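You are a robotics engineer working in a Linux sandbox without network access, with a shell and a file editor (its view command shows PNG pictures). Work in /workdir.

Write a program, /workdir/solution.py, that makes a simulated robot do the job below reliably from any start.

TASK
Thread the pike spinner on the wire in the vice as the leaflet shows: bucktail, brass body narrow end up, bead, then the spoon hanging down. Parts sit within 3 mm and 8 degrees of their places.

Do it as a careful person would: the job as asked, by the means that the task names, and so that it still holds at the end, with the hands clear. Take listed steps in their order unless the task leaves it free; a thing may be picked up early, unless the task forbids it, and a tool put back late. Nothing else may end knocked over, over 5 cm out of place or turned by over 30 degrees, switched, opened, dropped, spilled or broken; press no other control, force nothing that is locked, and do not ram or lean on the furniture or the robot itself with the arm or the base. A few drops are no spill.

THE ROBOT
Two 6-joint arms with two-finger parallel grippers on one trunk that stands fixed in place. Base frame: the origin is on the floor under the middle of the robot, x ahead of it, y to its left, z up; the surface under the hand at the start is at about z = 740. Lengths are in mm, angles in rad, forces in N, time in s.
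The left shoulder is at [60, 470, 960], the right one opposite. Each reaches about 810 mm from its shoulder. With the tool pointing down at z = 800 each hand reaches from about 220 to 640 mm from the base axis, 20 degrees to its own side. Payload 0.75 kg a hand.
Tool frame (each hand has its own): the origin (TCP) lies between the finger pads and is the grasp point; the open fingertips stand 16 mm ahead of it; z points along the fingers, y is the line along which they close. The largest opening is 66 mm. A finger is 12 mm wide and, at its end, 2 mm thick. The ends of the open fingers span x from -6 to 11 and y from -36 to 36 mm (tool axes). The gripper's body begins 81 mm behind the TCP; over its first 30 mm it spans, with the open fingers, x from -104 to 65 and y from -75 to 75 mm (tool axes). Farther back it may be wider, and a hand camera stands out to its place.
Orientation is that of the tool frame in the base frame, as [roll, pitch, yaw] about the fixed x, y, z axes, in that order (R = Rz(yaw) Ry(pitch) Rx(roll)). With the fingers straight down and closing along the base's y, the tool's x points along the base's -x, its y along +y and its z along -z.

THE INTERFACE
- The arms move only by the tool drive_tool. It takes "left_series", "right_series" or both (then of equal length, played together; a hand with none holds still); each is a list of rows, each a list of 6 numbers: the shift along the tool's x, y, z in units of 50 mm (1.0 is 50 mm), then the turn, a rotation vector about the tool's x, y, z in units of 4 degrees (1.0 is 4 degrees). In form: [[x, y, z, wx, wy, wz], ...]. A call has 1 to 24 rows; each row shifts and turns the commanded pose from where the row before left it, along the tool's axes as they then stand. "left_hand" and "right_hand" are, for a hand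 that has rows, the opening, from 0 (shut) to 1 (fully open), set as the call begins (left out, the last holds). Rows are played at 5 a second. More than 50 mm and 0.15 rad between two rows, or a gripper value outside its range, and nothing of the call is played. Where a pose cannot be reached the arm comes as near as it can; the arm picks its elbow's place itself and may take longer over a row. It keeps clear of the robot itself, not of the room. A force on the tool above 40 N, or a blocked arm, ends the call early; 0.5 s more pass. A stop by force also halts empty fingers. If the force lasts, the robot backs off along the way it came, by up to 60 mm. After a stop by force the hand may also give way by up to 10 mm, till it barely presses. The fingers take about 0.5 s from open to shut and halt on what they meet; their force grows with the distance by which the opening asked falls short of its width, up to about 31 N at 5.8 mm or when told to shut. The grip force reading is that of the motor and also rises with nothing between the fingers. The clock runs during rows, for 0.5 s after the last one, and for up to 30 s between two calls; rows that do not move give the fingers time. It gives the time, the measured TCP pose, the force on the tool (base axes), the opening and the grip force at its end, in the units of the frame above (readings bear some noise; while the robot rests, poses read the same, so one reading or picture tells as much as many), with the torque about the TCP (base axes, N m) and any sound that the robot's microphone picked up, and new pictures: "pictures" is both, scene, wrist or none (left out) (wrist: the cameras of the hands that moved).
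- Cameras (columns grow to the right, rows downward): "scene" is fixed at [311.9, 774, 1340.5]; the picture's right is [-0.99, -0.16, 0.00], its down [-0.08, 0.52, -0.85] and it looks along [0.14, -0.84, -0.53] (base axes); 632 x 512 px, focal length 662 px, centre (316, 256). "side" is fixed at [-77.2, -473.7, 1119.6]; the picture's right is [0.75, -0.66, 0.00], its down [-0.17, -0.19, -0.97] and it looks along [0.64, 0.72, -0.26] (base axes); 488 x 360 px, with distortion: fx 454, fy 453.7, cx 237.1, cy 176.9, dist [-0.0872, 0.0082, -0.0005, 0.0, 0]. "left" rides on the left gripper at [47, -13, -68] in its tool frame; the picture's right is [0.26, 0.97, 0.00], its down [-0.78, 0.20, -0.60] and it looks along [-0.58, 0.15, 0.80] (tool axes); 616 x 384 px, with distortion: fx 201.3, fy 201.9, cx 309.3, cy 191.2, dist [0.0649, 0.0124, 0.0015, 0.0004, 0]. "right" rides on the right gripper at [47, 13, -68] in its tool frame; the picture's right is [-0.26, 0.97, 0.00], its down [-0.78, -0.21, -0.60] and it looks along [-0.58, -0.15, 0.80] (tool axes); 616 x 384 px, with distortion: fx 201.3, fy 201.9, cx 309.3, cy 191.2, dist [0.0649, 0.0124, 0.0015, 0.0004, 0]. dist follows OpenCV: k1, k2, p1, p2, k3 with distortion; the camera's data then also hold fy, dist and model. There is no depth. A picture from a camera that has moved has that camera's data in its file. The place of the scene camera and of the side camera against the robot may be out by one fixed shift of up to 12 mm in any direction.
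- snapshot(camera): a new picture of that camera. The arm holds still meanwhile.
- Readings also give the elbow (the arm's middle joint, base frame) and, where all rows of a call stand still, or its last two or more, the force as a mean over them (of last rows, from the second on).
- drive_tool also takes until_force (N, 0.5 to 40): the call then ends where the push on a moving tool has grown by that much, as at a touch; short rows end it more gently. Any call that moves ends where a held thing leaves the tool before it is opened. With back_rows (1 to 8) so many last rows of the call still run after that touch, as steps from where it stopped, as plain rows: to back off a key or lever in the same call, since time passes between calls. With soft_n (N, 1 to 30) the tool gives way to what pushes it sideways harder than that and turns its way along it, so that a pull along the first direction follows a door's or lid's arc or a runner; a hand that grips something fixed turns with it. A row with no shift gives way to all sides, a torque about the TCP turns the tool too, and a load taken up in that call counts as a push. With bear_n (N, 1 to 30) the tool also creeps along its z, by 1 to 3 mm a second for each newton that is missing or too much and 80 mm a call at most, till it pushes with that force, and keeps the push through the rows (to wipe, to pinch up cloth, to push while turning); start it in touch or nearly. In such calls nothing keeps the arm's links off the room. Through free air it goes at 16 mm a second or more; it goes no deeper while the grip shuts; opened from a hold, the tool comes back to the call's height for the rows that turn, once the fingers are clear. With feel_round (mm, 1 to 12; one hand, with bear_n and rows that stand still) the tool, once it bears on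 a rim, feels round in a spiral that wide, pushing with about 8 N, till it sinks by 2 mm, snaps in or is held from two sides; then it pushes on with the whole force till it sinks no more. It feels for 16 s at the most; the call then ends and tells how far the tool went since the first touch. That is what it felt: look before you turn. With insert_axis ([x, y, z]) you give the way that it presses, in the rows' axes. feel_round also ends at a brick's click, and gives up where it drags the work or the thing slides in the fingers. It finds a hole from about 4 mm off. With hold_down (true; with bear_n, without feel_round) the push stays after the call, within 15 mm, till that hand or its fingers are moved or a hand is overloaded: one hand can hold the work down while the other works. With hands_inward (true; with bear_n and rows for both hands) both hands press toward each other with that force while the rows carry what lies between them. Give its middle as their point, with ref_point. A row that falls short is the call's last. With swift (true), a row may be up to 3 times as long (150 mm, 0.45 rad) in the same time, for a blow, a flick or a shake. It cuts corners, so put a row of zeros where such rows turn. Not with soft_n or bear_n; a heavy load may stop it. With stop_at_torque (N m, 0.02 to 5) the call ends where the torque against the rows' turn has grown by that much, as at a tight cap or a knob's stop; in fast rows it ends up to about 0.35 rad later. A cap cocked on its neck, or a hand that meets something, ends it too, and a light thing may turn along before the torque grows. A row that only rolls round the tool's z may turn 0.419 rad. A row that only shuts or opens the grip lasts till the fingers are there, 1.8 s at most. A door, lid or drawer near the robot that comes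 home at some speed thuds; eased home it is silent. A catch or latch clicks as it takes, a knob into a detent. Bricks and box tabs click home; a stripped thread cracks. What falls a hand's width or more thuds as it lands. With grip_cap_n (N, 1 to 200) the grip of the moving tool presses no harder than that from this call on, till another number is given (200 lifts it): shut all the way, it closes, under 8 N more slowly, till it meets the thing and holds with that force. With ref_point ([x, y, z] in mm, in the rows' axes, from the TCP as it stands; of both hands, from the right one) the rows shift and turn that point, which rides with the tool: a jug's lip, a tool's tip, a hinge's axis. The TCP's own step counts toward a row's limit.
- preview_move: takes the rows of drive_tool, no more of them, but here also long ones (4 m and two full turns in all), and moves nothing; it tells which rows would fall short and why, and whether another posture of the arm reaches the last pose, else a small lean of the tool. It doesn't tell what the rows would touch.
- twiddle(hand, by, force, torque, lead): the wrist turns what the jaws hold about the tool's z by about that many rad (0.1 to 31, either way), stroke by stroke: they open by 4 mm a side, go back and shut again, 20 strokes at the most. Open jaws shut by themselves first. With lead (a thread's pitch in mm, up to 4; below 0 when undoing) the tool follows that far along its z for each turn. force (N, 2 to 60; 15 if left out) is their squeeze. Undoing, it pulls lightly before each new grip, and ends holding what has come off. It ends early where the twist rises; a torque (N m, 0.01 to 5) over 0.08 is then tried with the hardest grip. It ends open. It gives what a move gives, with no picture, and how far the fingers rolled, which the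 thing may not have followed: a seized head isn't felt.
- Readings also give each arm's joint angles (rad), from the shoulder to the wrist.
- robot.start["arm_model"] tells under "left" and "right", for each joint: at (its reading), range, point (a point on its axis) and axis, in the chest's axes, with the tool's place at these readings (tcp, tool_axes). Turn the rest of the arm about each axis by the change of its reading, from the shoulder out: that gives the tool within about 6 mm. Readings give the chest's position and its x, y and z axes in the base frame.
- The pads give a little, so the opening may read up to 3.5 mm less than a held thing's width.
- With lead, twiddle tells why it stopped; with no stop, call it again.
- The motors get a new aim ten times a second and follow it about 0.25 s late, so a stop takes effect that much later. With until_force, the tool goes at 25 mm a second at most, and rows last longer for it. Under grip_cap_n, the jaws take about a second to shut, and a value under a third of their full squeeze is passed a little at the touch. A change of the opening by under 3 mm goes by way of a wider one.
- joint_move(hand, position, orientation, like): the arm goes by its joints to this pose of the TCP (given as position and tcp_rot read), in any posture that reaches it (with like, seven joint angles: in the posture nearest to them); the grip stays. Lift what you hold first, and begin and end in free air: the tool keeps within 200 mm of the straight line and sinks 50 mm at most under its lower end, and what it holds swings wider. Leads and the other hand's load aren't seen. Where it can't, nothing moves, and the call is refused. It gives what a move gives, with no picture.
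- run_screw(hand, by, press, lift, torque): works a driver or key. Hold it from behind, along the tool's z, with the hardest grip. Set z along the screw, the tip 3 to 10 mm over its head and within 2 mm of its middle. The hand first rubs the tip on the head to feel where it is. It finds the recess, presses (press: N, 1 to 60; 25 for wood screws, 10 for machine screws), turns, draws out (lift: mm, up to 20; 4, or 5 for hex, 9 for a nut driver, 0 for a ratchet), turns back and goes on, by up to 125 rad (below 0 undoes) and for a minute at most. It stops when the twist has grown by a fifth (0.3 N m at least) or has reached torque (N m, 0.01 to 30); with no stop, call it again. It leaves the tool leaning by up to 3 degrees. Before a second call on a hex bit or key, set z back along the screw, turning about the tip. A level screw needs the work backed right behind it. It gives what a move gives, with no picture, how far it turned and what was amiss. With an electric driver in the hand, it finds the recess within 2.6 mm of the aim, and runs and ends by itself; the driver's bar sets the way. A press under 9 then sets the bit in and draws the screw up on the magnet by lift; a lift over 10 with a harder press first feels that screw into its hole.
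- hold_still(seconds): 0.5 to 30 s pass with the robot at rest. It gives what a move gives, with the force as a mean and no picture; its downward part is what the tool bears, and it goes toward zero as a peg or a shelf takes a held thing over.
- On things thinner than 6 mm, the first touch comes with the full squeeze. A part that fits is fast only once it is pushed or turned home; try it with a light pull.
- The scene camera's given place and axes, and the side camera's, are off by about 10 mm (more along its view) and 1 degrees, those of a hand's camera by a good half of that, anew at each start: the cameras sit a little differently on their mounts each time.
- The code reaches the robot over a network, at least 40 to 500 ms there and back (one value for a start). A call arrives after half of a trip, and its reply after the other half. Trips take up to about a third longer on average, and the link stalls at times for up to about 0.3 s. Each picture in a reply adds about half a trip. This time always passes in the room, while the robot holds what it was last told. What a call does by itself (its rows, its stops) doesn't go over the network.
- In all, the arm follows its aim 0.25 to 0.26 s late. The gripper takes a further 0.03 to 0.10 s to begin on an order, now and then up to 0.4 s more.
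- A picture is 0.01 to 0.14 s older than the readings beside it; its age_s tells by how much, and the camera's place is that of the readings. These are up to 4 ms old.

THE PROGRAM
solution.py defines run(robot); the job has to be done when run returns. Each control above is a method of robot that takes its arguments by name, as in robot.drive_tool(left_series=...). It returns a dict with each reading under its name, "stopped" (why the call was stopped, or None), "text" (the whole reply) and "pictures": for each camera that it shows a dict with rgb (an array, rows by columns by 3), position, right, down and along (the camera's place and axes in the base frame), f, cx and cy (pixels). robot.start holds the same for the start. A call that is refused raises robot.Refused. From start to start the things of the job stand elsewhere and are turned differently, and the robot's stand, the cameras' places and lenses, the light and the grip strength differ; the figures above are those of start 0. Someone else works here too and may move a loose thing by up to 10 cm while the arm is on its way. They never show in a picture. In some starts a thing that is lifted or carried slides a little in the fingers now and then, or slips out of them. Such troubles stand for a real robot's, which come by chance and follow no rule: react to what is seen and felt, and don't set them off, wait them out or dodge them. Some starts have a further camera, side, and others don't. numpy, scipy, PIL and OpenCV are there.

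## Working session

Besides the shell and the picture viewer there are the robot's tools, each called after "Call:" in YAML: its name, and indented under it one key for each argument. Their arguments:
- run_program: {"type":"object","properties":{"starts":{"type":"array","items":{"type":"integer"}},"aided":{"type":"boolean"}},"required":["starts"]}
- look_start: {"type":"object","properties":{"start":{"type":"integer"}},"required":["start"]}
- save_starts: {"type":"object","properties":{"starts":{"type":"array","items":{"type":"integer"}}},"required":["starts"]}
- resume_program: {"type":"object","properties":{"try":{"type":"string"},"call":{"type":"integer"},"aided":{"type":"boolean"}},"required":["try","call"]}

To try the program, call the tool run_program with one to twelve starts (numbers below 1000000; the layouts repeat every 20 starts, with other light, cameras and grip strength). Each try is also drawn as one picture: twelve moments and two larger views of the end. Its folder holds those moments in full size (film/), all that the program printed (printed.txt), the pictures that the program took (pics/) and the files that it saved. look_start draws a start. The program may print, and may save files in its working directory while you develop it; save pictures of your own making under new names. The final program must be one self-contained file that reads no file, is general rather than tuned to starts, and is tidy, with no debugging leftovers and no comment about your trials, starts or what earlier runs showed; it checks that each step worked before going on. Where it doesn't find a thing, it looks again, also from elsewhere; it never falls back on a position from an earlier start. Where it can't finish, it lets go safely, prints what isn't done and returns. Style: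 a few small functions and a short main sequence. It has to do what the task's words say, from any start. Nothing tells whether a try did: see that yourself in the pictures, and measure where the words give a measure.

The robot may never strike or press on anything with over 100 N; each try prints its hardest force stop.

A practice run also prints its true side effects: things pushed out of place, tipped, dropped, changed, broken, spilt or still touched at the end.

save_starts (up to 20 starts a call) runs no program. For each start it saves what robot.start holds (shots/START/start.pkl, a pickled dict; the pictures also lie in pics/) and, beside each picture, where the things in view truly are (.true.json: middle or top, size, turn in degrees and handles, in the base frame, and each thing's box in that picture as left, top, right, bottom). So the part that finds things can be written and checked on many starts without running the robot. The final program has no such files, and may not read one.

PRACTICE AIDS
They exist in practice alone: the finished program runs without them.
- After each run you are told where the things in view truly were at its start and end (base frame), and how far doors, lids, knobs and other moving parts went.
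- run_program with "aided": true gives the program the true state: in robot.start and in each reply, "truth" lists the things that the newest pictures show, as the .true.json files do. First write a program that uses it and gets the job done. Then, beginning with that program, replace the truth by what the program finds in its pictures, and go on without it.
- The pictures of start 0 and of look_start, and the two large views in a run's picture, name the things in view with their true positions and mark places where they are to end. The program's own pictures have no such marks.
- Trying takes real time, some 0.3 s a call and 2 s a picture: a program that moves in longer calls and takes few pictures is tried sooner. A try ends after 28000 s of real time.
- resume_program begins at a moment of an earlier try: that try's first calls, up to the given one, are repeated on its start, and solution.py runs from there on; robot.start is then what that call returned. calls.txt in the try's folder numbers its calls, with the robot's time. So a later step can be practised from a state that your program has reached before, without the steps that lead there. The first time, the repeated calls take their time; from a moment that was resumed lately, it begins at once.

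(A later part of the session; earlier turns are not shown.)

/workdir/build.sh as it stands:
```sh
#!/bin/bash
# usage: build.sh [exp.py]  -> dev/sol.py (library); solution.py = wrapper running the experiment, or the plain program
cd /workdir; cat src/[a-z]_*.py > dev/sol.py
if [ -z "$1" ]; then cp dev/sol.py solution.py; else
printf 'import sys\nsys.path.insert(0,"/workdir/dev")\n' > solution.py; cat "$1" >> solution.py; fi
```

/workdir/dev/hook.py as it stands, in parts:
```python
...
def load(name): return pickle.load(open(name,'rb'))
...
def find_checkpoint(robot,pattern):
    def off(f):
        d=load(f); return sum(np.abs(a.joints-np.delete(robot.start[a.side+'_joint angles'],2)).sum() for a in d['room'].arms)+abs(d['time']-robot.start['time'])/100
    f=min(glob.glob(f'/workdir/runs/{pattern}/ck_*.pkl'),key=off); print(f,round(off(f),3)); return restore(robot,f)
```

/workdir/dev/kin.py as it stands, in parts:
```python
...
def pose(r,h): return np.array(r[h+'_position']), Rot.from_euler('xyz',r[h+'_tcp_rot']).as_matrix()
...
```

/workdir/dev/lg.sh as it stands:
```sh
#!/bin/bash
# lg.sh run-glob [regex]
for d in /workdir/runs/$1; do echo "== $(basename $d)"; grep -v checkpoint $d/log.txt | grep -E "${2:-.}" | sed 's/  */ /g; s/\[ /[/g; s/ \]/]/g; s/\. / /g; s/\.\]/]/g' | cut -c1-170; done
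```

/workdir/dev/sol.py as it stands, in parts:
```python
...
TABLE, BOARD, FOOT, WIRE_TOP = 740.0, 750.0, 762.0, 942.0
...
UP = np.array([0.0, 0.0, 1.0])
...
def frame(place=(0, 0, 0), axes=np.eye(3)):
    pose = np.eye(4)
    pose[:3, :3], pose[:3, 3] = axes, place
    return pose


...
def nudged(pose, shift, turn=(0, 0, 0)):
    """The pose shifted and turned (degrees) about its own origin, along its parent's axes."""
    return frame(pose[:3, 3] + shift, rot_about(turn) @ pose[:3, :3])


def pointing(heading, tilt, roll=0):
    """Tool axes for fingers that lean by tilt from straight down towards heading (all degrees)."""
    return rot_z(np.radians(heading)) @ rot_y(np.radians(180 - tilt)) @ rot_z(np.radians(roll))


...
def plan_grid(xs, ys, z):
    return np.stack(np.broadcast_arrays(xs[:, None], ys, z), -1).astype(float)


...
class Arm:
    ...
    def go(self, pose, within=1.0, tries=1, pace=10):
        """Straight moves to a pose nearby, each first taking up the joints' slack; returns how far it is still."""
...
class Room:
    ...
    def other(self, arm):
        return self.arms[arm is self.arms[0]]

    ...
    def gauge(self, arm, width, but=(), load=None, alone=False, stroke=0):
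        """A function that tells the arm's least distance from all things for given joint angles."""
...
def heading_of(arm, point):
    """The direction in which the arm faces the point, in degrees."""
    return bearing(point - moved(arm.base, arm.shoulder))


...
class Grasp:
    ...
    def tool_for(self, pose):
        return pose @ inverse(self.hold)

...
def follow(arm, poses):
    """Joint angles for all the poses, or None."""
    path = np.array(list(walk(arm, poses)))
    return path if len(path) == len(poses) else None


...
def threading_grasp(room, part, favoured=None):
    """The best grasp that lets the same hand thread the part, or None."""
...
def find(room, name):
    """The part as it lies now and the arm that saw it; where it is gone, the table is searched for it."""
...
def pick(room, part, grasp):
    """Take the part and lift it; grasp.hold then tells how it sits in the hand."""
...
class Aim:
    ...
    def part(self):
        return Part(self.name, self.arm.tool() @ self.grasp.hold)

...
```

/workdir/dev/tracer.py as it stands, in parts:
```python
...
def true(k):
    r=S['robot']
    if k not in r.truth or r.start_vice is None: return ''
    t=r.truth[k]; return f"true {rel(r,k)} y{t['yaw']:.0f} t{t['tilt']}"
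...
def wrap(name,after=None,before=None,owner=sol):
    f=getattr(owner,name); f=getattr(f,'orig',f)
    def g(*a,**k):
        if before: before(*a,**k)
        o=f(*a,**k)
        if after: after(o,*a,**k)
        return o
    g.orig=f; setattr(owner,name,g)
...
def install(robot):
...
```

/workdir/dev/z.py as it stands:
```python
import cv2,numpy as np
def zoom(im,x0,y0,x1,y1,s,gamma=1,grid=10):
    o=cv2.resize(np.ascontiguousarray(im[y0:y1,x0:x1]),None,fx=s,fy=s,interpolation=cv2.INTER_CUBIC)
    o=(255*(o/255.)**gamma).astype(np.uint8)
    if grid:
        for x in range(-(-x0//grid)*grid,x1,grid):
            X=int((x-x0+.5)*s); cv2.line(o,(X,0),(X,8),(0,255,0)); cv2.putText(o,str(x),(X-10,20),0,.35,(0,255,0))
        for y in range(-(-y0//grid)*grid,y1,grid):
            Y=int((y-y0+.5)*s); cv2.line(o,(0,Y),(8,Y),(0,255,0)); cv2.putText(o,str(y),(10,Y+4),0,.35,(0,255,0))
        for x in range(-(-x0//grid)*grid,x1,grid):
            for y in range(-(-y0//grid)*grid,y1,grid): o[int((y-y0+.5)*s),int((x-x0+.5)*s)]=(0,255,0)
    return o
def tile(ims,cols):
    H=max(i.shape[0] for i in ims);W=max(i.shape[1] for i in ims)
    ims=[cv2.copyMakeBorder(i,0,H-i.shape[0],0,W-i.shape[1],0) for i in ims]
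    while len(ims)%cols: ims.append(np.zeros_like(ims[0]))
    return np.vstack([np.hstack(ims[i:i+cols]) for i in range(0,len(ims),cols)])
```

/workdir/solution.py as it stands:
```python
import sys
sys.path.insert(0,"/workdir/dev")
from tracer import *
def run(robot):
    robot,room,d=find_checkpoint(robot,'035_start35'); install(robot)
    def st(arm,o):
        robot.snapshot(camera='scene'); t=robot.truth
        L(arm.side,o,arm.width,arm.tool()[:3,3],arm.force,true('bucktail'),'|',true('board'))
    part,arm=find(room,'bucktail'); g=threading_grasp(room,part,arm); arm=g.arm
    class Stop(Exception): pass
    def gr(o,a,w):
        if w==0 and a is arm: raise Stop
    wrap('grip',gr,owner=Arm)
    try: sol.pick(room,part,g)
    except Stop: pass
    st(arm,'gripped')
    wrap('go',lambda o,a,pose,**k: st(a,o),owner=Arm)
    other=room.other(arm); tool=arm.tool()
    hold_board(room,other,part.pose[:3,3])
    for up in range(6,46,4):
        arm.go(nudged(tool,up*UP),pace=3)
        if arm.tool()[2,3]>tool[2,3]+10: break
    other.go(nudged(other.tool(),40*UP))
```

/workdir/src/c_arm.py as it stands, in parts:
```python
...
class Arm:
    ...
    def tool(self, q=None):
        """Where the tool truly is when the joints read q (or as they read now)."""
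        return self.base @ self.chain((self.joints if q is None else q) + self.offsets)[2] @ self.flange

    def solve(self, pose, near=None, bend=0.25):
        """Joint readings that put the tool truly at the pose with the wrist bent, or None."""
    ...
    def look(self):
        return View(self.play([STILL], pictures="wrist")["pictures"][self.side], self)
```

```bash
cd /workdir/dev && cat > t33.py <<'E'
from hook import *
room=load('/workdir/runs/035_start35/ck_41.pkl')['room']; part=room.loose['bucktail']; part.pose=frame([-42,96,770.6])
g=threading_grasp(room,part,room.arms[0]); a=g.arm; a.joints=a.solve(g.tool_for(part.pose)); a.width=20; arm=room.other(a)
clearance=room.gauge(arm,0); near=part.pose[:3,3]
spots=plan_grid(np.linspace(-90,90,7),np.linspace(-190,190,13),BOARD).reshape(-1,3); n=0; t=time.time()
for spot in sorted(spots,key=lambda s:np.linalg.norm(s-near)):
    ok=[]
    for tilt,turn,roll in product((0,20,40),(0,30,-30,60),(0,90,-90,180)):
        axes=pointing(heading_of(arm,spot)+turn*arm.sign,tilt,roll); tool=frame(spot-axes@[3.2,0,16],axes)
        path=follow(arm,[nudged(tool,up*UP) for up in (45,20,-25)])
        if path is not None and clearance(path[0])>15 and clearance(path[1])>14: ok.append((tilt,turn,roll))
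    if ok: print(spot,ok[:9],round(time.time()-t,1)); n+=1
    if n>6: break
E
python t33.py; cd ..; dev/lg.sh '035_start4[23]' | grep -B7 -E "PRINT Try" | head -70
```

```text
[-60.   -31.67 750.  ] [(40, 30, 0)] 0.4
[-30.   -63.33 750.  ] [(20, 0, 90), (20, 30, 90), (20, 30, -90), (20, 30, 180)] 0.5
[-60.   -63.33 750.  ] [(20, 0, 90), (20, 30, 90), (20, 30, -90), (20, 30, 180), (20, 60, 90), (20, 60, -90), (20, 60, 180)] 0.6
[  0.   -63.33 750.  ] [(20, 30, 180)] 0.6
[-90.   -63.33 750.  ] [(20, 0, 90), (20, 0, -90), (20, 30, 90), (20, 30, -90), (20, 30, 180), (20, 60, 90), (20, 60, -90), (20, 60, 180), (40, -30, 0)] 0.7
[ 60.   -63.33 750.  ] [(40, 30, 90), (40, 30, -90), (40, 30, 180)] 0.7
[-60. -95. 750.] [(0, 0, 90), (0, 30, 180), (0, -30, 0), (0, -30, 90), (0, -30, 180), (0, 60, 90), (0, 60, -90), (0, 60, 180), (20, 0, -90)] 0.8
196 sight tip [0.9 0.2 942.5] mouth [1.1 1.2 22] hold [6.5 -0.2 11] 0.87 true [1 2 970] y-144 t25
199 sight tip [0.9 0.6 943] mouth [-1.3 1.4 4.9] hold [6.7 -0.2 10.7] 0.8 true [-2 1 953] y-144 t25
209 sight tip [1.4 0.4 943] mouth [-0.2 -0.4 10.2] hold [6.8 -0.2 10.5] 0.92 true [0 0 959] y-144 t25
216 sight tip [1 0.9 943] mouth [1.5 0.3 10.3] hold [6.8 -0.1 10.5] 0.83 true [1 0 959] y-144 t25
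228 sight tip [1.4 0.1 943] mouth [-1 0 11.8] hold [6.8 -0.2 10.5] 0.87 true [-1 0 960] y-144 t25
235 sight tip [1.4 1 943] mouth [1.2 -0.5 12.3] hold [6.8 -0.3 10.4] 0.87 true [1 -1 961] y-143 t25
244 sight tip [1.6 0.2 943] mouth [0.9 1.6 11.4] hold [6.7 -0.2 10.7] 0.88 true [1 1 960] y-143 t25
251 PRINT Trying again: the bead does not go on the wire.
--
307 sight tip [2.3 -0.4 943.2] mouth [-0.2 0.5 -17.6] hold [4.1 -0.1 10.6] 0.92 true [1 0 931] y-119 t1
312 lowered [-0.2 0.2 888.1] [0.7, -0.4, 1.6]
324 seat bead 2 0.9 [0.3 -0 887.1] [-0 0 0] yaw 0 true [1 0 887] y-119 t0 vice true [1 0 846] y-90 t0
333 match spoon 3 0.93 [-90.2 -179.1 759] [-110 107 13] true [-82 -159 758] y32 t107
333 pick spoon right -0.6 hold [4.5 -0 9.9] [-1 0 0.07] heading 49
346 picked w 0.0 hold [4.73 0.01 10.35]
347 STOP stopped in row 1 (right hand): the held thing left the tool; the commanded pose is now the measured one
347 PRINT Trying again: the right hand stopped: stopped in row 1 (right hand): the held thing left the tool; the commanded pose is now the measured one.
--
237 seat bead 2 0.9 [0.1 0 887] [-34 1 35] yaw 1 true [0 0 887] y-121 t0 vice true [0 0 846] y-90 t0
248 match spoon 3 0.27 [78.9 434 747.2] [-161 51 151] true [-142 -8 744] y147 t63
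283 survey spoon [-133 -27 747]
292 match spoon 3 0.9 [-132.5 -26.1 747.8] [-68 64 -161] true [-142 -8 744] y147 t63
292 pick spoon right 0.2 hold [5.44 0 12.05] [-1 0 -0.03] heading 42
305 picked w 8.0 hold [4.78 0.59 12.51]
309 alone [3.6 0.7 14.3] 0.51
317 PRINT Trying again: the wire is not to be seen.
327 set down [-57.1 -119.7 757.2] [-8 64 -161]
339 match spoon 3 0.9 [-59.1 -120.5 757.4] [-15 63 -162] true [-80 -118 754] y-159 t63
339 pick spoon right 0.7 hold [5.46 -0 12.05] [-1 0 -0.03] heading 42
353 picked w 8.4 hold [5.58 -0.36 12.1]
357 alone [3.2 1.2 13.7] 0.48
365 PRINT Trying again: the wire is not to be seen.
375 set down [-57.1 -121.4 757.2] [-15 63 -162]
387 match spoon 3 0.67 [-59.8 -122 757.7] [-13 61 -174] true [-81 -117 754] y-171 t62
387 pick spoon right -0.0 hold [5.53 0 12.05] [-1 0 -0.03] heading 42
401 picked w 8.4 hold [6 -0.5 11.87]
405 alone [6.9 -0 13.5] 0.5
413 PRINT Trying again: the wire is not to be seen.
```

```bash
cd /workdir; for s in 37 39 40 41; do dev/lg.sh "035_start$s" | grep -E -B4 -A3 "PRINT Try|==" | cut -c1-150; done | grep -v "^--" | head -75
```

```text
== 035_start37
41 survey bucktail [-54 176 769] body [-60 108 764] bead [-119 -71 748] spoon [-139 -182 749]
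50 match bucktail 3 0.85 [-53.1 176.7 770.3] [109 0 -109] 
50 pick bucktail left -0.0 hold [-1.84 0 3.14] [-0.72 0 -0.69] heading -57
166 seat body 2 0.84 [0.1 0 865.8] [139 1 -150] yaw -11 vice 
177 match bead 3 0.93 [-119.8 -70.6 748.9] [-88 0 88] 
177 bore [-119.8 -70.6 748.9] [0 0 180]
177 pick bead left 0.3 hold [4.26 -0 11] [-0.79 0 -0.62] heading -57
188 PRINT Trying again: the fingers do not get round the bead.
203 match bead 3 0.95 [-119.8 -70.9 748.9] [-86 0 86] 
203 bore [-119.8 -70.9 748.9] [0 0 180]
203 pick bead left 2.3 hold [4.26 -0 11] [-0.79 0 -0.62] heading -57
214 PRINT Trying again: the fingers do not get round the bead.
229 match bead 3 0.96 [-119.9 -70.8 749] [-59 0 59] 
229 bore [-119.9 -70.8 749] [0 0 180]
229 relay ('right', 15.4, '[-72 -75 756.9] [0 0 180]')
321 match spoon 3 0.92 [-138.4 -182.3 749.4] [120 107 12] 
321 pick spoon right 0.2 hold [4.57 -0 9.74] [-0.98 0 0.17] heading 43
333 picked w 0.0 hold [5.29 0.36 10.13]
334 STOP stopped in row 1 (right hand): the held thing left the tool; the commanded pose is now the measured one
334 PRINT Trying again: the right hand stopped: stopped in row 1 (right hand): the held thing left the tool; the commanded pose is now the measured on
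345 seat spoon 2 0.3 [-0.8 -0.3 901.1] [1 6 2] yaw 3 vice 
382 survey spoon [-161 -173 749]
391 match spoon 3 0.92 [-159.7 -174.3 749.2] [134 108 -6] 
391 pick spoon right 0.1 hold [4.55 -0 9.74] [-0.98 0 0.17] heading 43
403 picked w 8.5 hold [4.38 -0.16 10.19]
408 alone [3.4 -0 11.1] 0.39
408 PRINT Trying again: the spoon does not sit in the fingers as it should.
419 set down [-86 -124.4 759.9] [-166 108 -6]
432 match spoon 3 0.8 [-80.2 -122.8 759] [-163 107 12] 
432 pick spoon right 0.4 hold [4.41 0 10.05] [-1 0 -0.03] heading 63
== 035_start39
41 survey bucktail [-105 4 770] body [-68 -208 763] bead [72 168 757] spoon [-137 -154 748]
50 match bucktail 3 0.86 [-103.9 3.8 769.9] [122 0 -122] true [-106 3 770] y146 t0
50 pick bucktail left 0.1 hold [-2.74 -0 4.29] [-0.85 0 -0.53] heading -85
115 match body 3 0.8 [-65.4 -208.4 764.2] [-173 0 173] true [-69 -208 764] y53 t0
115 pick body left 0.2 hold [0.05 -0 5.54] [-0.79 0 -0.62] heading -85
129 picked w 13.4 hold [0.89 0.35 5.26]
130 STOP stopped in row 8 (left hand): the held thing left the tool; the commanded pose is now the measured one
130 PRINT Trying again: the left hand stopped: stopped in row 8 (left hand): the held thing left the tool; the commanded pose is now the measured one.
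141 seat body 2 0.32 [0.1 0.1 866.4] [-172 1 155] yaw -17 true [-148 -245 747] y114 t93 vice true [0 0 846] y-90 t0
178 survey bead [72 168 757] spoon [-137 -154 748] body [-147 -245 747]
187 match body 3 0.9 [-147.1 -244.1 747.4] [21 92 -2] true [-148 -245 747] y114 t93
== 035_start40
41 survey bucktail [-140 21 760] body [-96 -108 764] bead [49 159 757] spoon [-62 -61 760]
50 match bucktail 3 0.82 [-139.6 21.7 760.1] [-112 0 112] true [-141 21 760] y-82 t0
50 pick bucktail left -0.1 hold [-0.71 0 2.2] [-0.56 0 -0.83] heading -42
105 seat bucktail 2 0.89 [0.2 0.4 832.2] [65 1 -60] yaw 5 true [0 0 832] y-3 t0 vice true [0 0 846] y-90 t0
116 match body 3 0.25 [-101.6 -100.6 747.2] [96 94 6] true [-62 -158 757] y26 t93
116 relay ('right', 28, '[-71.6 74 758.5] [-70 81 -2]')
116 pick body right 2.2 hold [4.64 -0 12] [0 -0.95 -0.31] heading None
130 PRINT Trying again: the fingers do not get round the body.
145 match body 3 0.95 [-61.3 -158.1 756.6] [-54 94 -18] true [-62 -158 757] y26 t93
145 relay ('right', 28, '[-71.7 -121 757.2] [-74 94 -18]')
145 pick body right 2.0 hold [4.01 0 12] [0 -0.99 0.1] heading None
== 035_start41
41 survey bucktail [37 -78 769] body [-8 118 764] bead [-25 -257 748] spoon [-51 -173 759]
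51 match bucktail 3 0.91 [37.6 -75.9 770.7] [-101 0 101] true [36 -79 770] y35 t0
51 pick bucktail left 1.1 hold [-1.3 -0 2.64] [-0.64 0 -0.77] heading -75
298 match spoon 3 0.92 [-56.2 -66.9 759.6] [18 107 -6] true [-79 -77 758] y-142 t107
298 pick spoon left 1.1 hold [4.66 -0 9.44] [-0.93 0 0.37] heading -35
311 picked w 0.0 hold [4.41 -0.09 8.74]
312 STOP stopped in row 1 (left hand): the held thing left the tool; the commanded pose is now the measured one
312 PRINT Trying again: the left hand stopped: stopped in row 1 (left hand): the held thing left the tool; the commanded pose is now the measured one.
324 seat spoon 2 0.34 [0.1 -0.1 901.2] [30 7 -10] yaw 20 true [-62 -88 758] y-165 t107 vice true [0 0 846] y-90 t0
361 survey spoon [-40 -89 759]
371 match spoon 3 0.96 [-38.6 -86.4 759.6] [-6 108 -7] true [-62 -88 758] y-165 t107
```

```bash
cd /workdir/dev && ls ../runs/035_start42/ck* ../runs/035_start43/ck* | sed 's/.*runs.035_//' | tr '\n' ' '; cat > x8.py <<'E'
from tracer import *
def run(robot):
    robot,room,d=find_checkpoint(robot,'035_start42'); install(robot)
    part,arm=find(room,'spoon'); g=threading_grasp(room,part,arm); arm=g.arm
    def st(o): arm.look(); L(o,arm.width,arm.tool()[:3,3],robot.last[arm.side+'_gripper_force'],true('spoon'))
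    class Stop(Exception): pass
    def gr(o,a,w):
        if w==0: raise Stop
    wrap('grip',gr,owner=Arm)
    try: sol.pick(room,part,g)
    except Stop: pass
    st('gripped'); tool=arm.tool()
    try:
        for up in range(4,50,5): arm.go(nudged(tool,up*UP)); st(up)
    except Trouble as t: print(t)
E
cd ..; ./build.sh dev/x8.py; cd dev; python - <<'E'
from hook import *
n=lambda f:int(f.split('/')[-1].split('_')[0])
L=sorted(glob.glob('/workdir/runs/035_start43/pics/*.png'),key=n)
print([f.split('/')[-1][:-4] for f in L if 340<n(f)<390])
E
```

```text
start42/ck_106.pkl start42/ck_165.pkl start42/ck_264.pkl start42/ck_324.pkl start42/ck_358.pkl start42/ck_41.pkl start42/ck_463.pkl start42/ck_502.pkl start43/ck_105.pkl start43/ck_170.pkl start43/ck_237.pkl start43/ck_329.pkl start43/ck_377.pkl start43/ck_41.pkl start43/ck_426.pkl start43/ck_494.pkl start43/ck_534.pkl ['343_right', '353_right', '356_right', '358_right', '360_right', '362_right', '379_right', '382_right', '385_right', '388_right']
```

Call:
resume_program:
  try: "runs/035_start42"
  call: 324
  aided: true

```text
start 42: the program ran to its end; ended at 691 s after 41 calls; force stops 0; side effects: spinner blade is still touched; picture: runs/038_start42/film.png
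truly, at the start (base frame, mm): yellow bucktail middle [564.0, 146.0, 770.0], turned 33.0 degrees; brass spinner body middle [552.0, -152.0, 764.0], turned -128.0 degrees; red bead middle [461.0, 198.0, 757.0], turned -76.0 degrees; spinner spoon middle [438.0, -109.0, 758.0], turned 32.0 degrees; spinner vice middle [520.0, 50.0, 846.0], turned -90.0 degrees; spinner board middle [520.0, 50.0, 779.0], turned -90.0 degrees
truly, at the end (base frame, mm): yellow bucktail middle [519.0, 51.0, 832.0], turned 68.0 degrees; brass spinner body middle [519.0, 50.0, 866.0], turned -164.0 degrees; red bead middle [655.0, 32.0, 748.0], turned 140.0 degrees; spinner spoon middle [434.0, -111.0, 784.0], turned -110.0 degrees; spinner vice middle [519.0, 51.0, 846.0], turned -90.0 degrees; spinner board middle [520.0, 50.0, 779.0], turned -90.0 degrees; pike spinner leaflet middle [768.0, 72.0, 873.0], turned -91.0 degrees
/workdir/runs/035_start42/ck_324.pkl 0.154
```

```bash
cd /workdir && dev/lg.sh "$(ls runs | tail -1)"
```

```text
== 038_start42
333 match spoon 3 0.94 [-90.6 -178.9 759.1] [-110 107 13] true [-82 -159 758] y32 t107
333 pick spoon right -0.6 hold [4.49 -0 9.9] [-1 0 0.07] heading 49
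345 gripped 8.4 [-94.54 -186.99 767.05] 33.2 true [-83 -159 759] y30 t107
347 4 8.4 [-95.22 -187.2 770.86] 33.4 true [-84 -159 762] y30 t107
349 9 8.4 [-93.95 -187.04 776.75] 33.2 true [-83 -159 768] y30 t107
351 14 8.4 [-95.15 -187.33 781.34] 33.1 true [-84 -159 773] y30 t107
353 19 8.4 [-94.1 -187.07 786.36] 33.0 true [-83 -159 778] y30 t107
355 24 8.4 [-95.17 -187.89 790.4] 33.2 true [-84 -160 782] y30 t107
357 29 8.4 [-94.05 -186.69 796.94] 32.7 true [-83 -159 788] y30 t107
359 34 8.4 [-94.73 -186.89 800.95] 33.1 true [-84 -159 792] y31 t107
361 39 8.4 [-93.67 -186.33 807.96] 33.3 true [-83 -158 799] y30 t107
363 44 7.9 [-93.98 -186.02 811.84] 33.1 true [-86 -161 779] y-110 t64
365 49 7.9 [-93.94 -186.23 816.83] 32.8 true [-86 -161 784] y-110 t64
```

```bash
cd /workdir && ls && wc -l src/*.py && cat build.sh && cat src/a_base.py src/b_view.py src/c_arm.py src/d_room.py
```

```text
build.sh
dev
pics
runs
shots
solution.py
src
start0
v
  107 src/a_base.py
  111 src/b_view.py
  131 src/c_arm.py
  149 src/d_room.py
  148 src/e_cal.py
  156 src/f_part.py
   71 src/g_find.py
  198 src/h_plan.py
  182 src/i_pick.py
   86 src/j_wire.py
  110 src/k_thread.py
  109 src/l_turn.py
   82 src/m_main.py
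 1640 total
#!/bin/bash
# usage: build.sh [exp.py]  -> dev/sol.py (library); solution.py = wrapper running the experiment, or the plain program
cd /workdir; cat src/[a-z]_*.py > dev/sol.py
if [ -z "$1" ]; then cp dev/sol.py solution.py; else
printf 'import sys\nsys.path.insert(0,"/workdir/dev")\n' > solution.py; cat "$1" >> solution.py; fi
"""Thread the pike spinner on the wire in the vice: bucktail, brass body, bead, spoon.

Places are in mm in the board's frame: the origin lies under the vice, x points away from the robot
and z is the base frame's. Poses are 4 x 4 matrices; a part's z runs along its bore, towards its top.
"""
from contextlib import suppress
from copy import copy
from functools import cached_property
from itertools import islice, product, takewhile

import cv2
import numpy as np
from scipy.ndimage import gaussian_filter1d
from scipy.optimize import least_squares
from scipy.spatial import ConvexHull
from scipy.spatial.transform import Rotation

TABLE, BOARD, FOOT, WIRE_TOP = 740.0, 750.0, 762.0, 942.0
BOARD_HALF, FOOT_RADIUS = np.array([110.0, 210.0]), 45.0
LEAFLET_HALF, LEAFLET_LENGTH, LEAFLET_LEAN = 210.0, 303.0, np.radians(30)
POST, PINS = (-45, -150), [(20, 155), (-45, 95), (20, -100)]
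UP = np.array([0.0, 0.0, 1.0])
OPEN = 66.0


class Trouble(Exception):
    """A step did not work."""


class Lost(Trouble):
    """A step cannot work, however often it is tried."""


# ---------------------------------------------------------------- geometry

def rot_y(angle):
    c, s = np.cos(angle), np.sin(angle)
    return np.array([[c, 0, s], [0, 1, 0], [-s, 0, c]])


def rot_z(angle):
    c, s = np.cos(angle), np.sin(angle)
    return np.array([[c, -s, 0], [s, c, 0], [0, 0, 1]])


def rot_about(degrees):
    """Rotation matrix of a rotation vector given in degrees."""
    return cv2.Rodrigues(np.radians(np.asarray(degrees, float)))[0]


def frame(place=(0, 0, 0), axes=np.eye(3)):
    pose = np.eye(4)
    pose[:3, :3], pose[:3, 3] = axes, place
    return pose


def inverse(pose):
    return frame(-pose[:3, 3] @ pose[:3, :3], pose[:3, :3].T)


def moved(pose, points):
    return np.asarray(points, float) @ pose[:3, :3].T + pose[:3, 3]


def nudged(pose, shift, turn=(0, 0, 0)):
    """The pose shifted and turned (degrees) about its own origin, along its parent's axes."""
    return frame(pose[:3, 3] + shift, rot_about(turn) @ pose[:3, :3])


def pointing(heading, tilt, roll=0):
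    """Tool axes for fingers that lean by tilt from straight down towards heading (all degrees)."""
    return rot_z(np.radians(heading)) @ rot_y(np.radians(180 - tilt)) @ rot_z(np.radians(roll))


def unit(vectors):
    return vectors / (np.linalg.norm(vectors, axis=-1, keepdims=True) + 1e-9)


def bearing(vector):
    return np.degrees(np.arctan2(vector[1], vector[0]))


def wrapped(degrees):
    return (degrees + 180) % 360 - 180


def along_sides(corners, step):
    """Points spread along a chain of corners, and the chain's direction at each."""
    points, ways = [], []
    for a, b in zip(np.array(corners[:-1], float), np.array(corners[1:], float)):
        count = max(2, int(np.linalg.norm(b - a) / step))
        points.append(a + (b - a) * np.linspace(0.06, 0.94, count)[:, None])
        ways.append(np.tile(unit(b - a), (count, 1)))
    return np.vstack(points), np.vstack(ways)


def plan_grid(xs, ys, z):
    return np.stack(np.broadcast_arrays(xs[:, None], ys, z), -1).astype(float)


def ground(points, margin=0):
    """Height of the highest of the vice's foot, the board and the table within the margin of the points."""
    places = np.asarray(points)[..., :2]
    return np.select([np.linalg.norm(places, axis=-1) < FOOT_RADIUS + margin, (np.abs(places) < BOARD_HALF + margin).all(-1)],
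                     [FOOT, BOARD], TABLE)


# ---------------------------------------------------------------- pictures

class View:
    """A picture with its lens and its camera's pose."""

    def __init__(self, picture, arm=None):
        self.rgb = cv2.GaussianBlur(picture["rgb"].astype(np.float32), (0, 0), 0.6)
        self.focal = np.array([picture["f"], picture.get("fy", picture["f"])])
        self.centre = np.array([picture["cx"], picture["cy"]])
        self.dist = np.array(picture.get("dist", np.zeros(5)), float)
        self.pose = frame(picture["position"], np.transpose([picture[k] for k in ("right", "down", "along")]))
        self.fingers = []
        if arm:
            self.joints, self.mount = arm.joints, arm.mount
            self.pose = arm.tool() @ arm.mount
            self.fingers = finger_frames(inverse(arm.mount), arm.width)

    def project(self, points):
        """Pixels of points given in the camera's own frame."""
        x, y = np.moveaxis(points[..., :2] / np.maximum(points[..., 2:], 0.1), -1, 0)
        r2 = x * x + y * y
        k1, k2, p1, p2 = self.dist[:4]
        gain = 1 + k1 * r2 + k2 * r2 * r2 + 2 * p1 * y + 2 * p2 * x
        return np.stack([x * gain + p2 * r2, y * gain + p1 * r2], -1) * self.focal + self.centre

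    def pixels(self, points):
        return self.project(moved(inverse(self.pose), points))

    @cached_property
    def light(self):
        return self.rgb.max(2)

    @cached_property
    def warmth(self):
        """High on wood, low on the grey board and on paper, undefined on and next to black things."""
        red, blue = self.rgb[..., 0], self.rgb[..., 2]
        return np.where(cv2.erode(self.light, np.ones((3, 3))) > 35, 100 * (red - blue) / (red + blue + 10), np.nan)

    @cached_property
    def tone(self):
        """Colours on a scale that makes edges in light and in shade alike."""
        return 30 * np.log(self.rgb + 25)


def sample(image, pixels):
    """The image's values at the pixels; undefined outside it."""
    grid = np.clip(pixels, -9, 9999).reshape(-1, pixels.shape[-2], 2).astype(np.float32)
    values = cv2.remap(image, grid, None, cv2.INTER_LINEAR, borderValue=(np.nan,) * 4)
    return values.reshape(pixels.shape[:-1] + image.shape[2:])


def steps_across(image, pixels, normals, reach):
    """Offsets along the normals and how steeply the image rises (or its colour changes) at each."""
    offsets = np.arange(-reach - 3, reach + 3.1, 0.5)
    profile = sample(image, pixels[:, None] + offsets[:, None] * normals[:, None])
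    slope = 2 * gaussian_filter1d(profile, 1.4, axis=1, order=1, truncate=3)
    slope = np.linalg.norm(slope, axis=2) if slope.ndim == 3 else slope
    return offsets[5:-5], np.nan_to_num(slope[:, 5:-5])


def nearest_edges(image, pixels, normals, reach):
    """The clearest edge within reach along each normal, nearer ones preferred, and its strength."""
    offsets, slope = steps_across(image, pixels, normals, reach)
    inner = slope[:, 1:-1]
    peaks = inner * ((inner >= slope[:, :-2]) & (inner > slope[:, 2:]))
    best = (peaks * (1 - 0.6 * (offsets[1:-1] / (reach + 1)) ** 2)).argmax(1)
    rows = np.arange(len(pixels))
    before, top, after = (slope[rows, best + k] for k in range(3))
    offset = offsets[best + 1] + 0.25 * np.clip((before - after) / (before - 2 * top + after - 1e-6), -2, 2)
    return pixels + offset[:, None] * normals, peaks[rows, best]


def drawn_lines(points, ways):
    """An outline of fixed lines; the image rises towards the right of their direction in the picture."""
    def outline(view, pose):
        way = unit(view.project(moved(pose, points + ways)) - view.project(moved(pose, points)))
        return points, np.c_[-way[:, 1], way[:, 0]]
    return outline


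def fit_edges(views, image, outline, placed, spread, reaches, least):
    """Fit a shape to the edges in the views.

    placed(x, view) is the shape's pose in the camera's frame for the unknowns x, which are expected within
    spread of zero. outline(view, pose) gives points on the shape's outline and their normals in the picture.
    Returns x and, for each view, the share of the outline that lies on an edge.
    """
    x = np.zeros(len(spread))
    for reach in reaches:
        sights = []
        for view in views:
            pose = placed(x, view)
            points, normals = outline(view, pose)
            if len(points):
                found, strength = nearest_edges(getattr(view, image), view.project(moved(pose, points)), normals, reach)
                clear = strength > least
                sights.append((view, points[clear], found[clear], normals[clear], len(points)))

        def misses(guess):
            return [((view.project(moved(placed(guess, view), points)) - found) * normals).sum(1)
                    for view, points, found, normals, _ in sights]

        def costs(guess):
            scale = max(0.5, reach / 5)
            off = np.concatenate(misses(guess) + [[]]) / scale
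            return np.r_[np.sign(off) * np.sqrt(np.log1p(off * off)), guess / spread]

        x = least_squares(costs, x, x_scale=spread, max_nfev=10, ftol=1e-3).x
    return x, np.array([(np.abs(off) < 1).sum() / sight[-1] for off, sight in zip(misses(x), sights)] or [0])


# ---------------------------------------------------------------- the arms

UPPER_ARM, FOREARM, HAND, ELBOW_BEND = 305.9, 300.0, 199.8, 0.1974
LOWEST = np.array([-2.9, -1.7, 0.2, -1.7, -1.75, -2.98])
HIGHEST = np.array([2.9, 1.17, 2.95, 1.7, 2.1, 2.98])
NEGLIGIBLE = np.array([0.5, 0.5, 1, 6, 6, 6]) * 1e-3
STILL = [0.0] * 6


class Arm:
    """One arm: its kinematics, the errors of its readings and a drive that makes up for its soft joints."""

    def __init__(self, robot, side):
        self.robot, self.side = robot, side
        self.sign = 1 if side == "right" else -1
        self.shoulder = np.array(robot.start["chest position"]) + [60, -470 * self.sign, 0]
        axes = [[-0.256 * self.sign, 0.9666, 0], [-0.777, -0.2055 * self.sign, -0.5955], [-0.576, -0.1525 * self.sign, 0.803]]
        self.mount = frame([47.5, 12.8 * self.sign, -68.2], Rotation.from_matrix(np.transpose(axes)).as_matrix())
        self.base, self.offsets, self.flange = frame(), np.zeros(6), frame()
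        self.held = None
        self.read(robot.start)
        self.aim = self.command(self.joints)

    def chain(self, q):
        """Elbow, wrist and tool pose in the base frame for the joint angles q."""
        waist = rot_z(self.sign * q[0])
        forearm = waist @ rot_y(q[1] + q[2])
        hand = forearm @ rot_z(self.sign * q[3]) @ rot_y(q[4]) @ rot_z(self.sign * q[5])
        elbow = self.shoulder + UPPER_ARM * waist @ rot_y(q[1] + ELBOW_BEND)[:, 2]
        wrist = elbow + FOREARM * forearm[:, 2]
        return elbow, wrist, frame(wrist + HAND * hand[:, 2], hand)

    def unchain(self, pose):
        """Both sets of joint angles for a tool pose in the base frame; none where it is too far."""
        wrist = pose[:3, 3] - HAND * pose[:3, 2] - self.shoulder
        span = np.linalg.norm(wrist)
        if not 100 < span < UPPER_ARM + FOREARM - 0.5:
            return []
        lean, heading = np.arccos(wrist[2] / span), np.arctan2(wrist[1], wrist[0])
        upper = lean - np.arccos((span ** 2 + UPPER_ARM ** 2 - FOREARM ** 2) / (2 * span * UPPER_ARM)) - ELBOW_BEND
        fore = lean + np.arccos((span ** 2 - UPPER_ARM ** 2 + FOREARM ** 2) / (2 * span * FOREARM))
        m = (rot_z(heading) @ rot_y(fore)).T @ pose[:3, :3]
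        return [np.array([self.sign * heading, upper, fore - upper, self.sign * np.arctan2(k * m[1, 2], k * m[0, 2]),
                          k * np.arccos(np.clip(m[2, 2], -1, 1)), self.sign * np.arctan2(k * m[2, 1], -k * m[2, 0])])
                for k in (1, -1)]

    def tool(self, q=None):
        """Where the tool truly is when the joints read q (or as they read now)."""
        return self.base @ self.chain((self.joints if q is None else q) + self.offsets)[2] @ self.flange

    def solve(self, pose, near=None, bend=0.25):
        """Joint readings that put the tool truly at the pose with the wrist bent, or None."""
        options = [q - self.offsets for q in self.unchain(inverse(self.base) @ pose @ inverse(self.flange))]
        if options:
            q = min(options, key=lambda q: abs(q[3]) if near is None else np.abs(q - near).sum())
            slack = 0 if near is None else np.array([0, 0.03, 0.1, 0.3, 0.04, 0.04])
            if (q > LOWEST - slack).all() and (q < HIGHEST + slack).all() and abs(q[4]) > bend:
                return q
        return None

    def command(self, q, way=0):
        """The command that brings the joints to q against the arm's weight and, turning that way, their friction."""
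        elbow, wrist, tool = self.chain(q)
        upper, fore, hand = np.array([elbow - self.shoulder, wrist - elbow, HAND * tool[:3, 2]]) @ rot_z(self.sign * q[0])[:, 0]
        reach = (upper + fore + hand - 450) / 100
        sag = [0, 1.9 + 0.0445 * upper + 0.035 * fore + 0.019 * hand, 0.036 * fore + 0.014 * hand, 0, 0.012 * hand, 0]
        return q + (way * np.array([5, 12.4 + 1.5 * reach, 7.4 + 0.7 * reach, 2.5, 2, 3]) - sag) / 1000

    def read(self, reply):
        self.width, self.force = reply[self.side + "_grip_width"], reply[self.side + "_ft_force"]
        self.joints = np.delete(reply[self.side + "_joint angles"], 2)
        axes = Rotation.from_euler("xyz", reply[self.side + "_tcp_rot"]).as_matrix()
        finer = min(self.unchain(frame(reply[self.side + "_position"], axes)) or [self.joints],
                    key=lambda q: np.abs(q - self.joints).sum())
        if np.abs(finer - self.joints).max() < 0.02:
            self.joints = finer
        if reply.get("stopped"):
            self.aim = self.joints
        return reply

    def play(self, rows, **options):
        return self.read(self.robot.drive_tool(**{self.side + "_series": rows}, **options))

    def rows_to(self, aim, pace):
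        """Rows that carry the command straight to the joint angles aim, by at most pace mm each."""
        def steps(count):
            poses = [self.chain(q)[2] for q in np.linspace(self.aim, aim, count + 1)]
            moves = [inverse(a) @ b for a, b in zip(poses, poses[1:])]
            return np.array([np.r_[move[:3, 3], Rotation.from_matrix(move[:3, :3]).as_rotvec()] for move in moves])

        sizes = np.linalg.norm(steps(12).reshape(-1, 2, 3), axis=2) / [pace, 0.135]
        rows = steps(int(max(12 * sizes.max(), np.abs(aim - self.aim).max() / 0.15)) + 1)
        self.aim = aim
        return (rows / np.repeat([50, np.radians(4)], 3)).tolist()

    def run_rows(self, rows):
        for first in range(0, len(rows), 24):
            reason = self.play(rows[first:first + 24]).get("stopped")
            if reason:
                raise Trouble(f"the {self.side} hand stopped: {reason}")

    def swing(self, stops):
        """A free move through the given joint angles; the joint move at its end makes the command known exactly."""
        self.run_rows([row for q in stops for row in self.rows_to(self.command(q), 42) + [STILL]])
        pose = self.chain(self.aim)[2]
        turn = Rotation.from_matrix(pose[:3, :3]).as_euler("xyz")
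        with suppress(self.robot.Refused):
            self.read(self.robot.joint_move(hand=self.side, position=pose[:3, 3].tolist(), orientation=turn.tolist(),
                                            like=np.insert(self.aim, 2, 0).tolist()))

    def go(self, pose, within=1.0, tries=1, pace=10):
        """Straight moves to a pose nearby, each first taking up the joints' slack; returns how far it is still."""
        goal = self.solve(pose, self.joints, bend=0.08)
        if goal is None:
            raise Trouble(f"the {self.side} hand cannot get there")
        for _ in range(tries):
            way = np.sign(goal - self.joints) * (np.abs(goal - self.joints) > NEGLIGIBLE)
            rows = self.rows_to(self.command(self.joints, way), 30) + self.rows_to(self.command(goal, way), pace)
            self.run_rows(rows + [STILL])
            short = pose[:3, 3] - self.tool()[:3, 3]
            if np.linalg.norm(short) < within:
                break
        return short

    def grip(self, width, **options):
        self.play([STILL] * 5, **{self.side + "_hand": min(width / OPEN, 1)}, **options)

    def look(self):
        return View(self.play([STILL], pictures="wrist")["pictures"][self.side], self)


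# ---------------------------------------------------------------- keeping clear

CORNERS = np.array(list(product((-1, 1), repeat=3)))


def finger_extent(back):
    """Least x, greatest x and thickness of a finger, so far back from its tip."""
    return -1.9 - 0.356 * back, 8.3 + 0.185 * back, 1.5 + 0.474 * back


def hand_boxes(sign, width, stroke):
    """Middles and half sizes of boxes that enclose a hand whose fingers close by stroke, in its tool frame."""
    boxes = [[(32, 12.8 * sign - 18, -115), (63, 12.8 * sign + 18, -58)], [(-35, -75, -150), (35, 75, -81)],
             [(-104, -35, -160), (-35, 35, -81)], [(-45, -45, -230), (45, 45, -150)]]
    slices = (0, 1, 4, 8, 13, 19, 28, 40, 56, 76, 97)
    for (front, back), side in product(zip(slices, slices[1:]), (-1, 1)):
        low, high, thick = finger_extent(min(back, 70))
        boxes.append([(low, side * (width - stroke) / 2, 16 - back), (high, side * (width / 2 + thick), 16 - front)])
    boxes = np.array(boxes)
    return boxes.mean(1), np.abs(boxes[:, 1] - boxes[:, 0]) / 2


def apart(balls, others):
    """The least gap between two sets of balls."""
    return (np.linalg.norm(balls[:, None, :3] - others[:, :3], axis=2) - balls[:, 3:] - others[:, 3]).min()


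def column(x, y, low, high, radius, step=8):
    return [(x, y, z, radius) for z in np.linspace(low, high, int((high - low) / step) + 2)]


POST_AND_PINS = column(*POST, BOARD, 814, 8) + [(x, y, BOARD + z, 2.5) for x, y in PINS for z in (3, 7)]
VICE = column(0, 0, 770, 776, 10) + column(0, 0, 788, 792, 17) + [
    (r * np.cos(a), r * np.sin(a), FOOT - 6, 6) for r in (22, 39) for a in np.linspace(0, 2 * np.pi, r * 2 // 3)]
STACK = column(0, 0, 795, 850, 15) + column(0, 0, 860, 900, 11) + column(0, 0, 905, WIRE_TOP, 4)


class Room:
    """What is known of the things on the table, and how far an arm stays from them."""

    def __init__(self, robot):
        self.robot, self.arms = robot, [Arm(robot, "left"), Arm(robot, "right")]
        self.leaflet = frame([125, 0, TABLE])
        self.loose, self.balks = {}, []
        self.scene = None

    def other(self, arm):
        return self.arms[arm is self.arms[0]]

    def balked(self, tool):
        """How often a grasp from about this tool pose has failed."""
        return sum(np.abs((tool - balk) * [40, 40, 40, 1]).max() < 15 for balk in self.balks)

    def behind_leaflet(self, points):
        """How deep the points lie in the leaflet's wedge; negative outside."""
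        x, y, z = np.moveaxis(moved(inverse(self.leaflet), points), -1, 0)
        return np.minimum(np.minimum(x * np.cos(LEAFLET_LEAN) - z * np.sin(LEAFLET_LEAN), LEAFLET_HALF - np.abs(y)),
                          LEAFLET_LENGTH * np.cos(LEAFLET_LEAN) - z)

    def obstacles(self, arm, but, alone):
        """Balls (x, y, z, radius) that enclose everything in the arm's way."""
        balls = [POST_AND_PINS, VICE] + [STACK] * ("stack" not in but)
        balls += [part.balls() for name, part in self.loose.items() if name not in but]
        if not alone:
            other = self.other(arm)
            hand = [(0, 0, 0), (0, 0, -45), (0, 35, -105), (0, -35, -105), (-65, 0, -115), (40, 0, -85), (0, 0, -180)]
            radii = [12 + 0.4 * other.width, 35 + 0.3 * other.width, 50, 50, 50, 35, 55]
            balls += [np.c_[moved(other.tool(), hand), radii], self.links(other, other.joints)]
        return np.vstack(balls)

    @staticmethod
    def links(arm, q):
        elbow, wrist, _ = arm.chain(q + arm.offsets)
        return np.c_[moved(arm.base, np.linspace(elbow, wrist, 6)), np.full(6, 45)]

    def gauge(self, arm, width, but=(), load=None, alone=False, stroke=0):
        """A function that tells the arm's least distance from all things for given joint angles."""
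        middles, halves = hand_boxes(arm.sign, width, stroke)
        if load is not None:
            middles, halves = np.r_[middles, load[:, :3]], np.r_[halves, np.tile(load[:, 3:], 3)]
        corners = (middles[:, None] + CORNERS * halves[:, None]).reshape(-1, 3)
        balls = self.obstacles(arm, but, alone)

        def clearance(q):
            tool, links = arm.tool(q), self.links(arm, q)
            points = moved(tool, corners)
            outside = np.maximum(np.abs(moved(inverse(tool), balls[:, :3])[:, None] - middles) - halves, 0)
            return min((points[:, 2] - ground(points, 3)).min(), -self.behind_leaflet(points).max() - 4,
                       (np.sqrt((outside ** 2).sum(2).min(1)) - balls[:, 3]).min(), apart(links, balls),
                       -self.behind_leaflet(links[:, :3]).max() - 45, links[:, 2].min() - BOARD - 45,
                       moved(inverse(arm.base), points)[:, 0].min() - 170)
        return clearance


def route(start, goal, clearance, margin):
    """Joint angles to pass on a free way from start to goal."""
    ends = [(q, min(margin, clearance(q) - 2)) for q in (start, goal)]

    def free(a, b):
        way = np.linspace(a, b, int(np.abs((b - a) * [2, 2, 1.5, 0.7, 0.7, 0.4]).sum() / 0.05) + 2)
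        return all(clearance(q) > min([margin] + [near + 40 * np.abs(q - end).max() for end, near in ends])
                   for q in way[np.argsort(np.abs(np.linspace(-1, 1, len(way))))])

    if free(start, goal):
        return [goal]
    random = np.random.default_rng(0)
    for scatter in np.linspace(0.05, 0.6, 300):
        lift = np.array([0, -1, 0, 0, 0, 0]) * scatter * random.uniform(0.3, 1.5)
        shares = (random.uniform(0, 1, 1), (0, 1))[random.integers(2)]
        vias = [np.clip(start + share * (goal - start) + lift + random.normal(0, scatter / 2, 6), LOWEST, HIGHEST)
                for share in shares]
        if all(free(a, b) for a, b in zip([start] + vias, vias + [goal])):
            return vias + [goal]
    raise Trouble("there is no free way")


def travel(room, arm, goal, margin=25):
    """Take the arm to the joint angles goal, round everything."""
    if goal is None:
        raise Trouble(f"the {arm.side} hand cannot get there")
    load = Part(arm.held.name, arm.held.hold).balls() if arm.held else None
    arm.swing(route(arm.joints, goal, room.gauge(arm, arm.width, load=load), margin))


def park(room, arm):
    """Take the arm up and to its own side."""
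    goal = np.array([0.15, -0.25, 1.75, 0, 1.3, 0])
    if np.abs(arm.joints - goal).max() > 0.1:
        travel(room, arm, goal)


def heading_of(arm, point):
    """The direction in which the arm faces the point, in degrees."""
    return bearing(point - moved(arm.base, arm.shoulder))


def viewpoint(room, arm, target, distance, heading, tilt, margin):
    """Joint angles from which the hand's camera sees the target from about this side, or None."""
    clearance = room.gauge(arm, OPEN)
    changes = product((0, 15, -15, 30, -30, 50, -50), (0, -10, 10, -20, 20, 35), (0, 30, -30, 60, -60), (0, 20, 45))
    for turn, lean, roll, back in sorted(changes, key=lambda c: np.abs(c) @ [1, 1.2, 0.4, 1]):
        sight = pointing(heading + turn, tilt + lean, roll)
        axes = sight @ rot_y(np.radians(15))
        q = arm.solve(frame(target - (distance + back) * sight[:, 2] - axes @ arm.mount[:3, 3], axes), bend=0.15)
        if q is not None and clearance(q) > margin:
            return q
    return None
```

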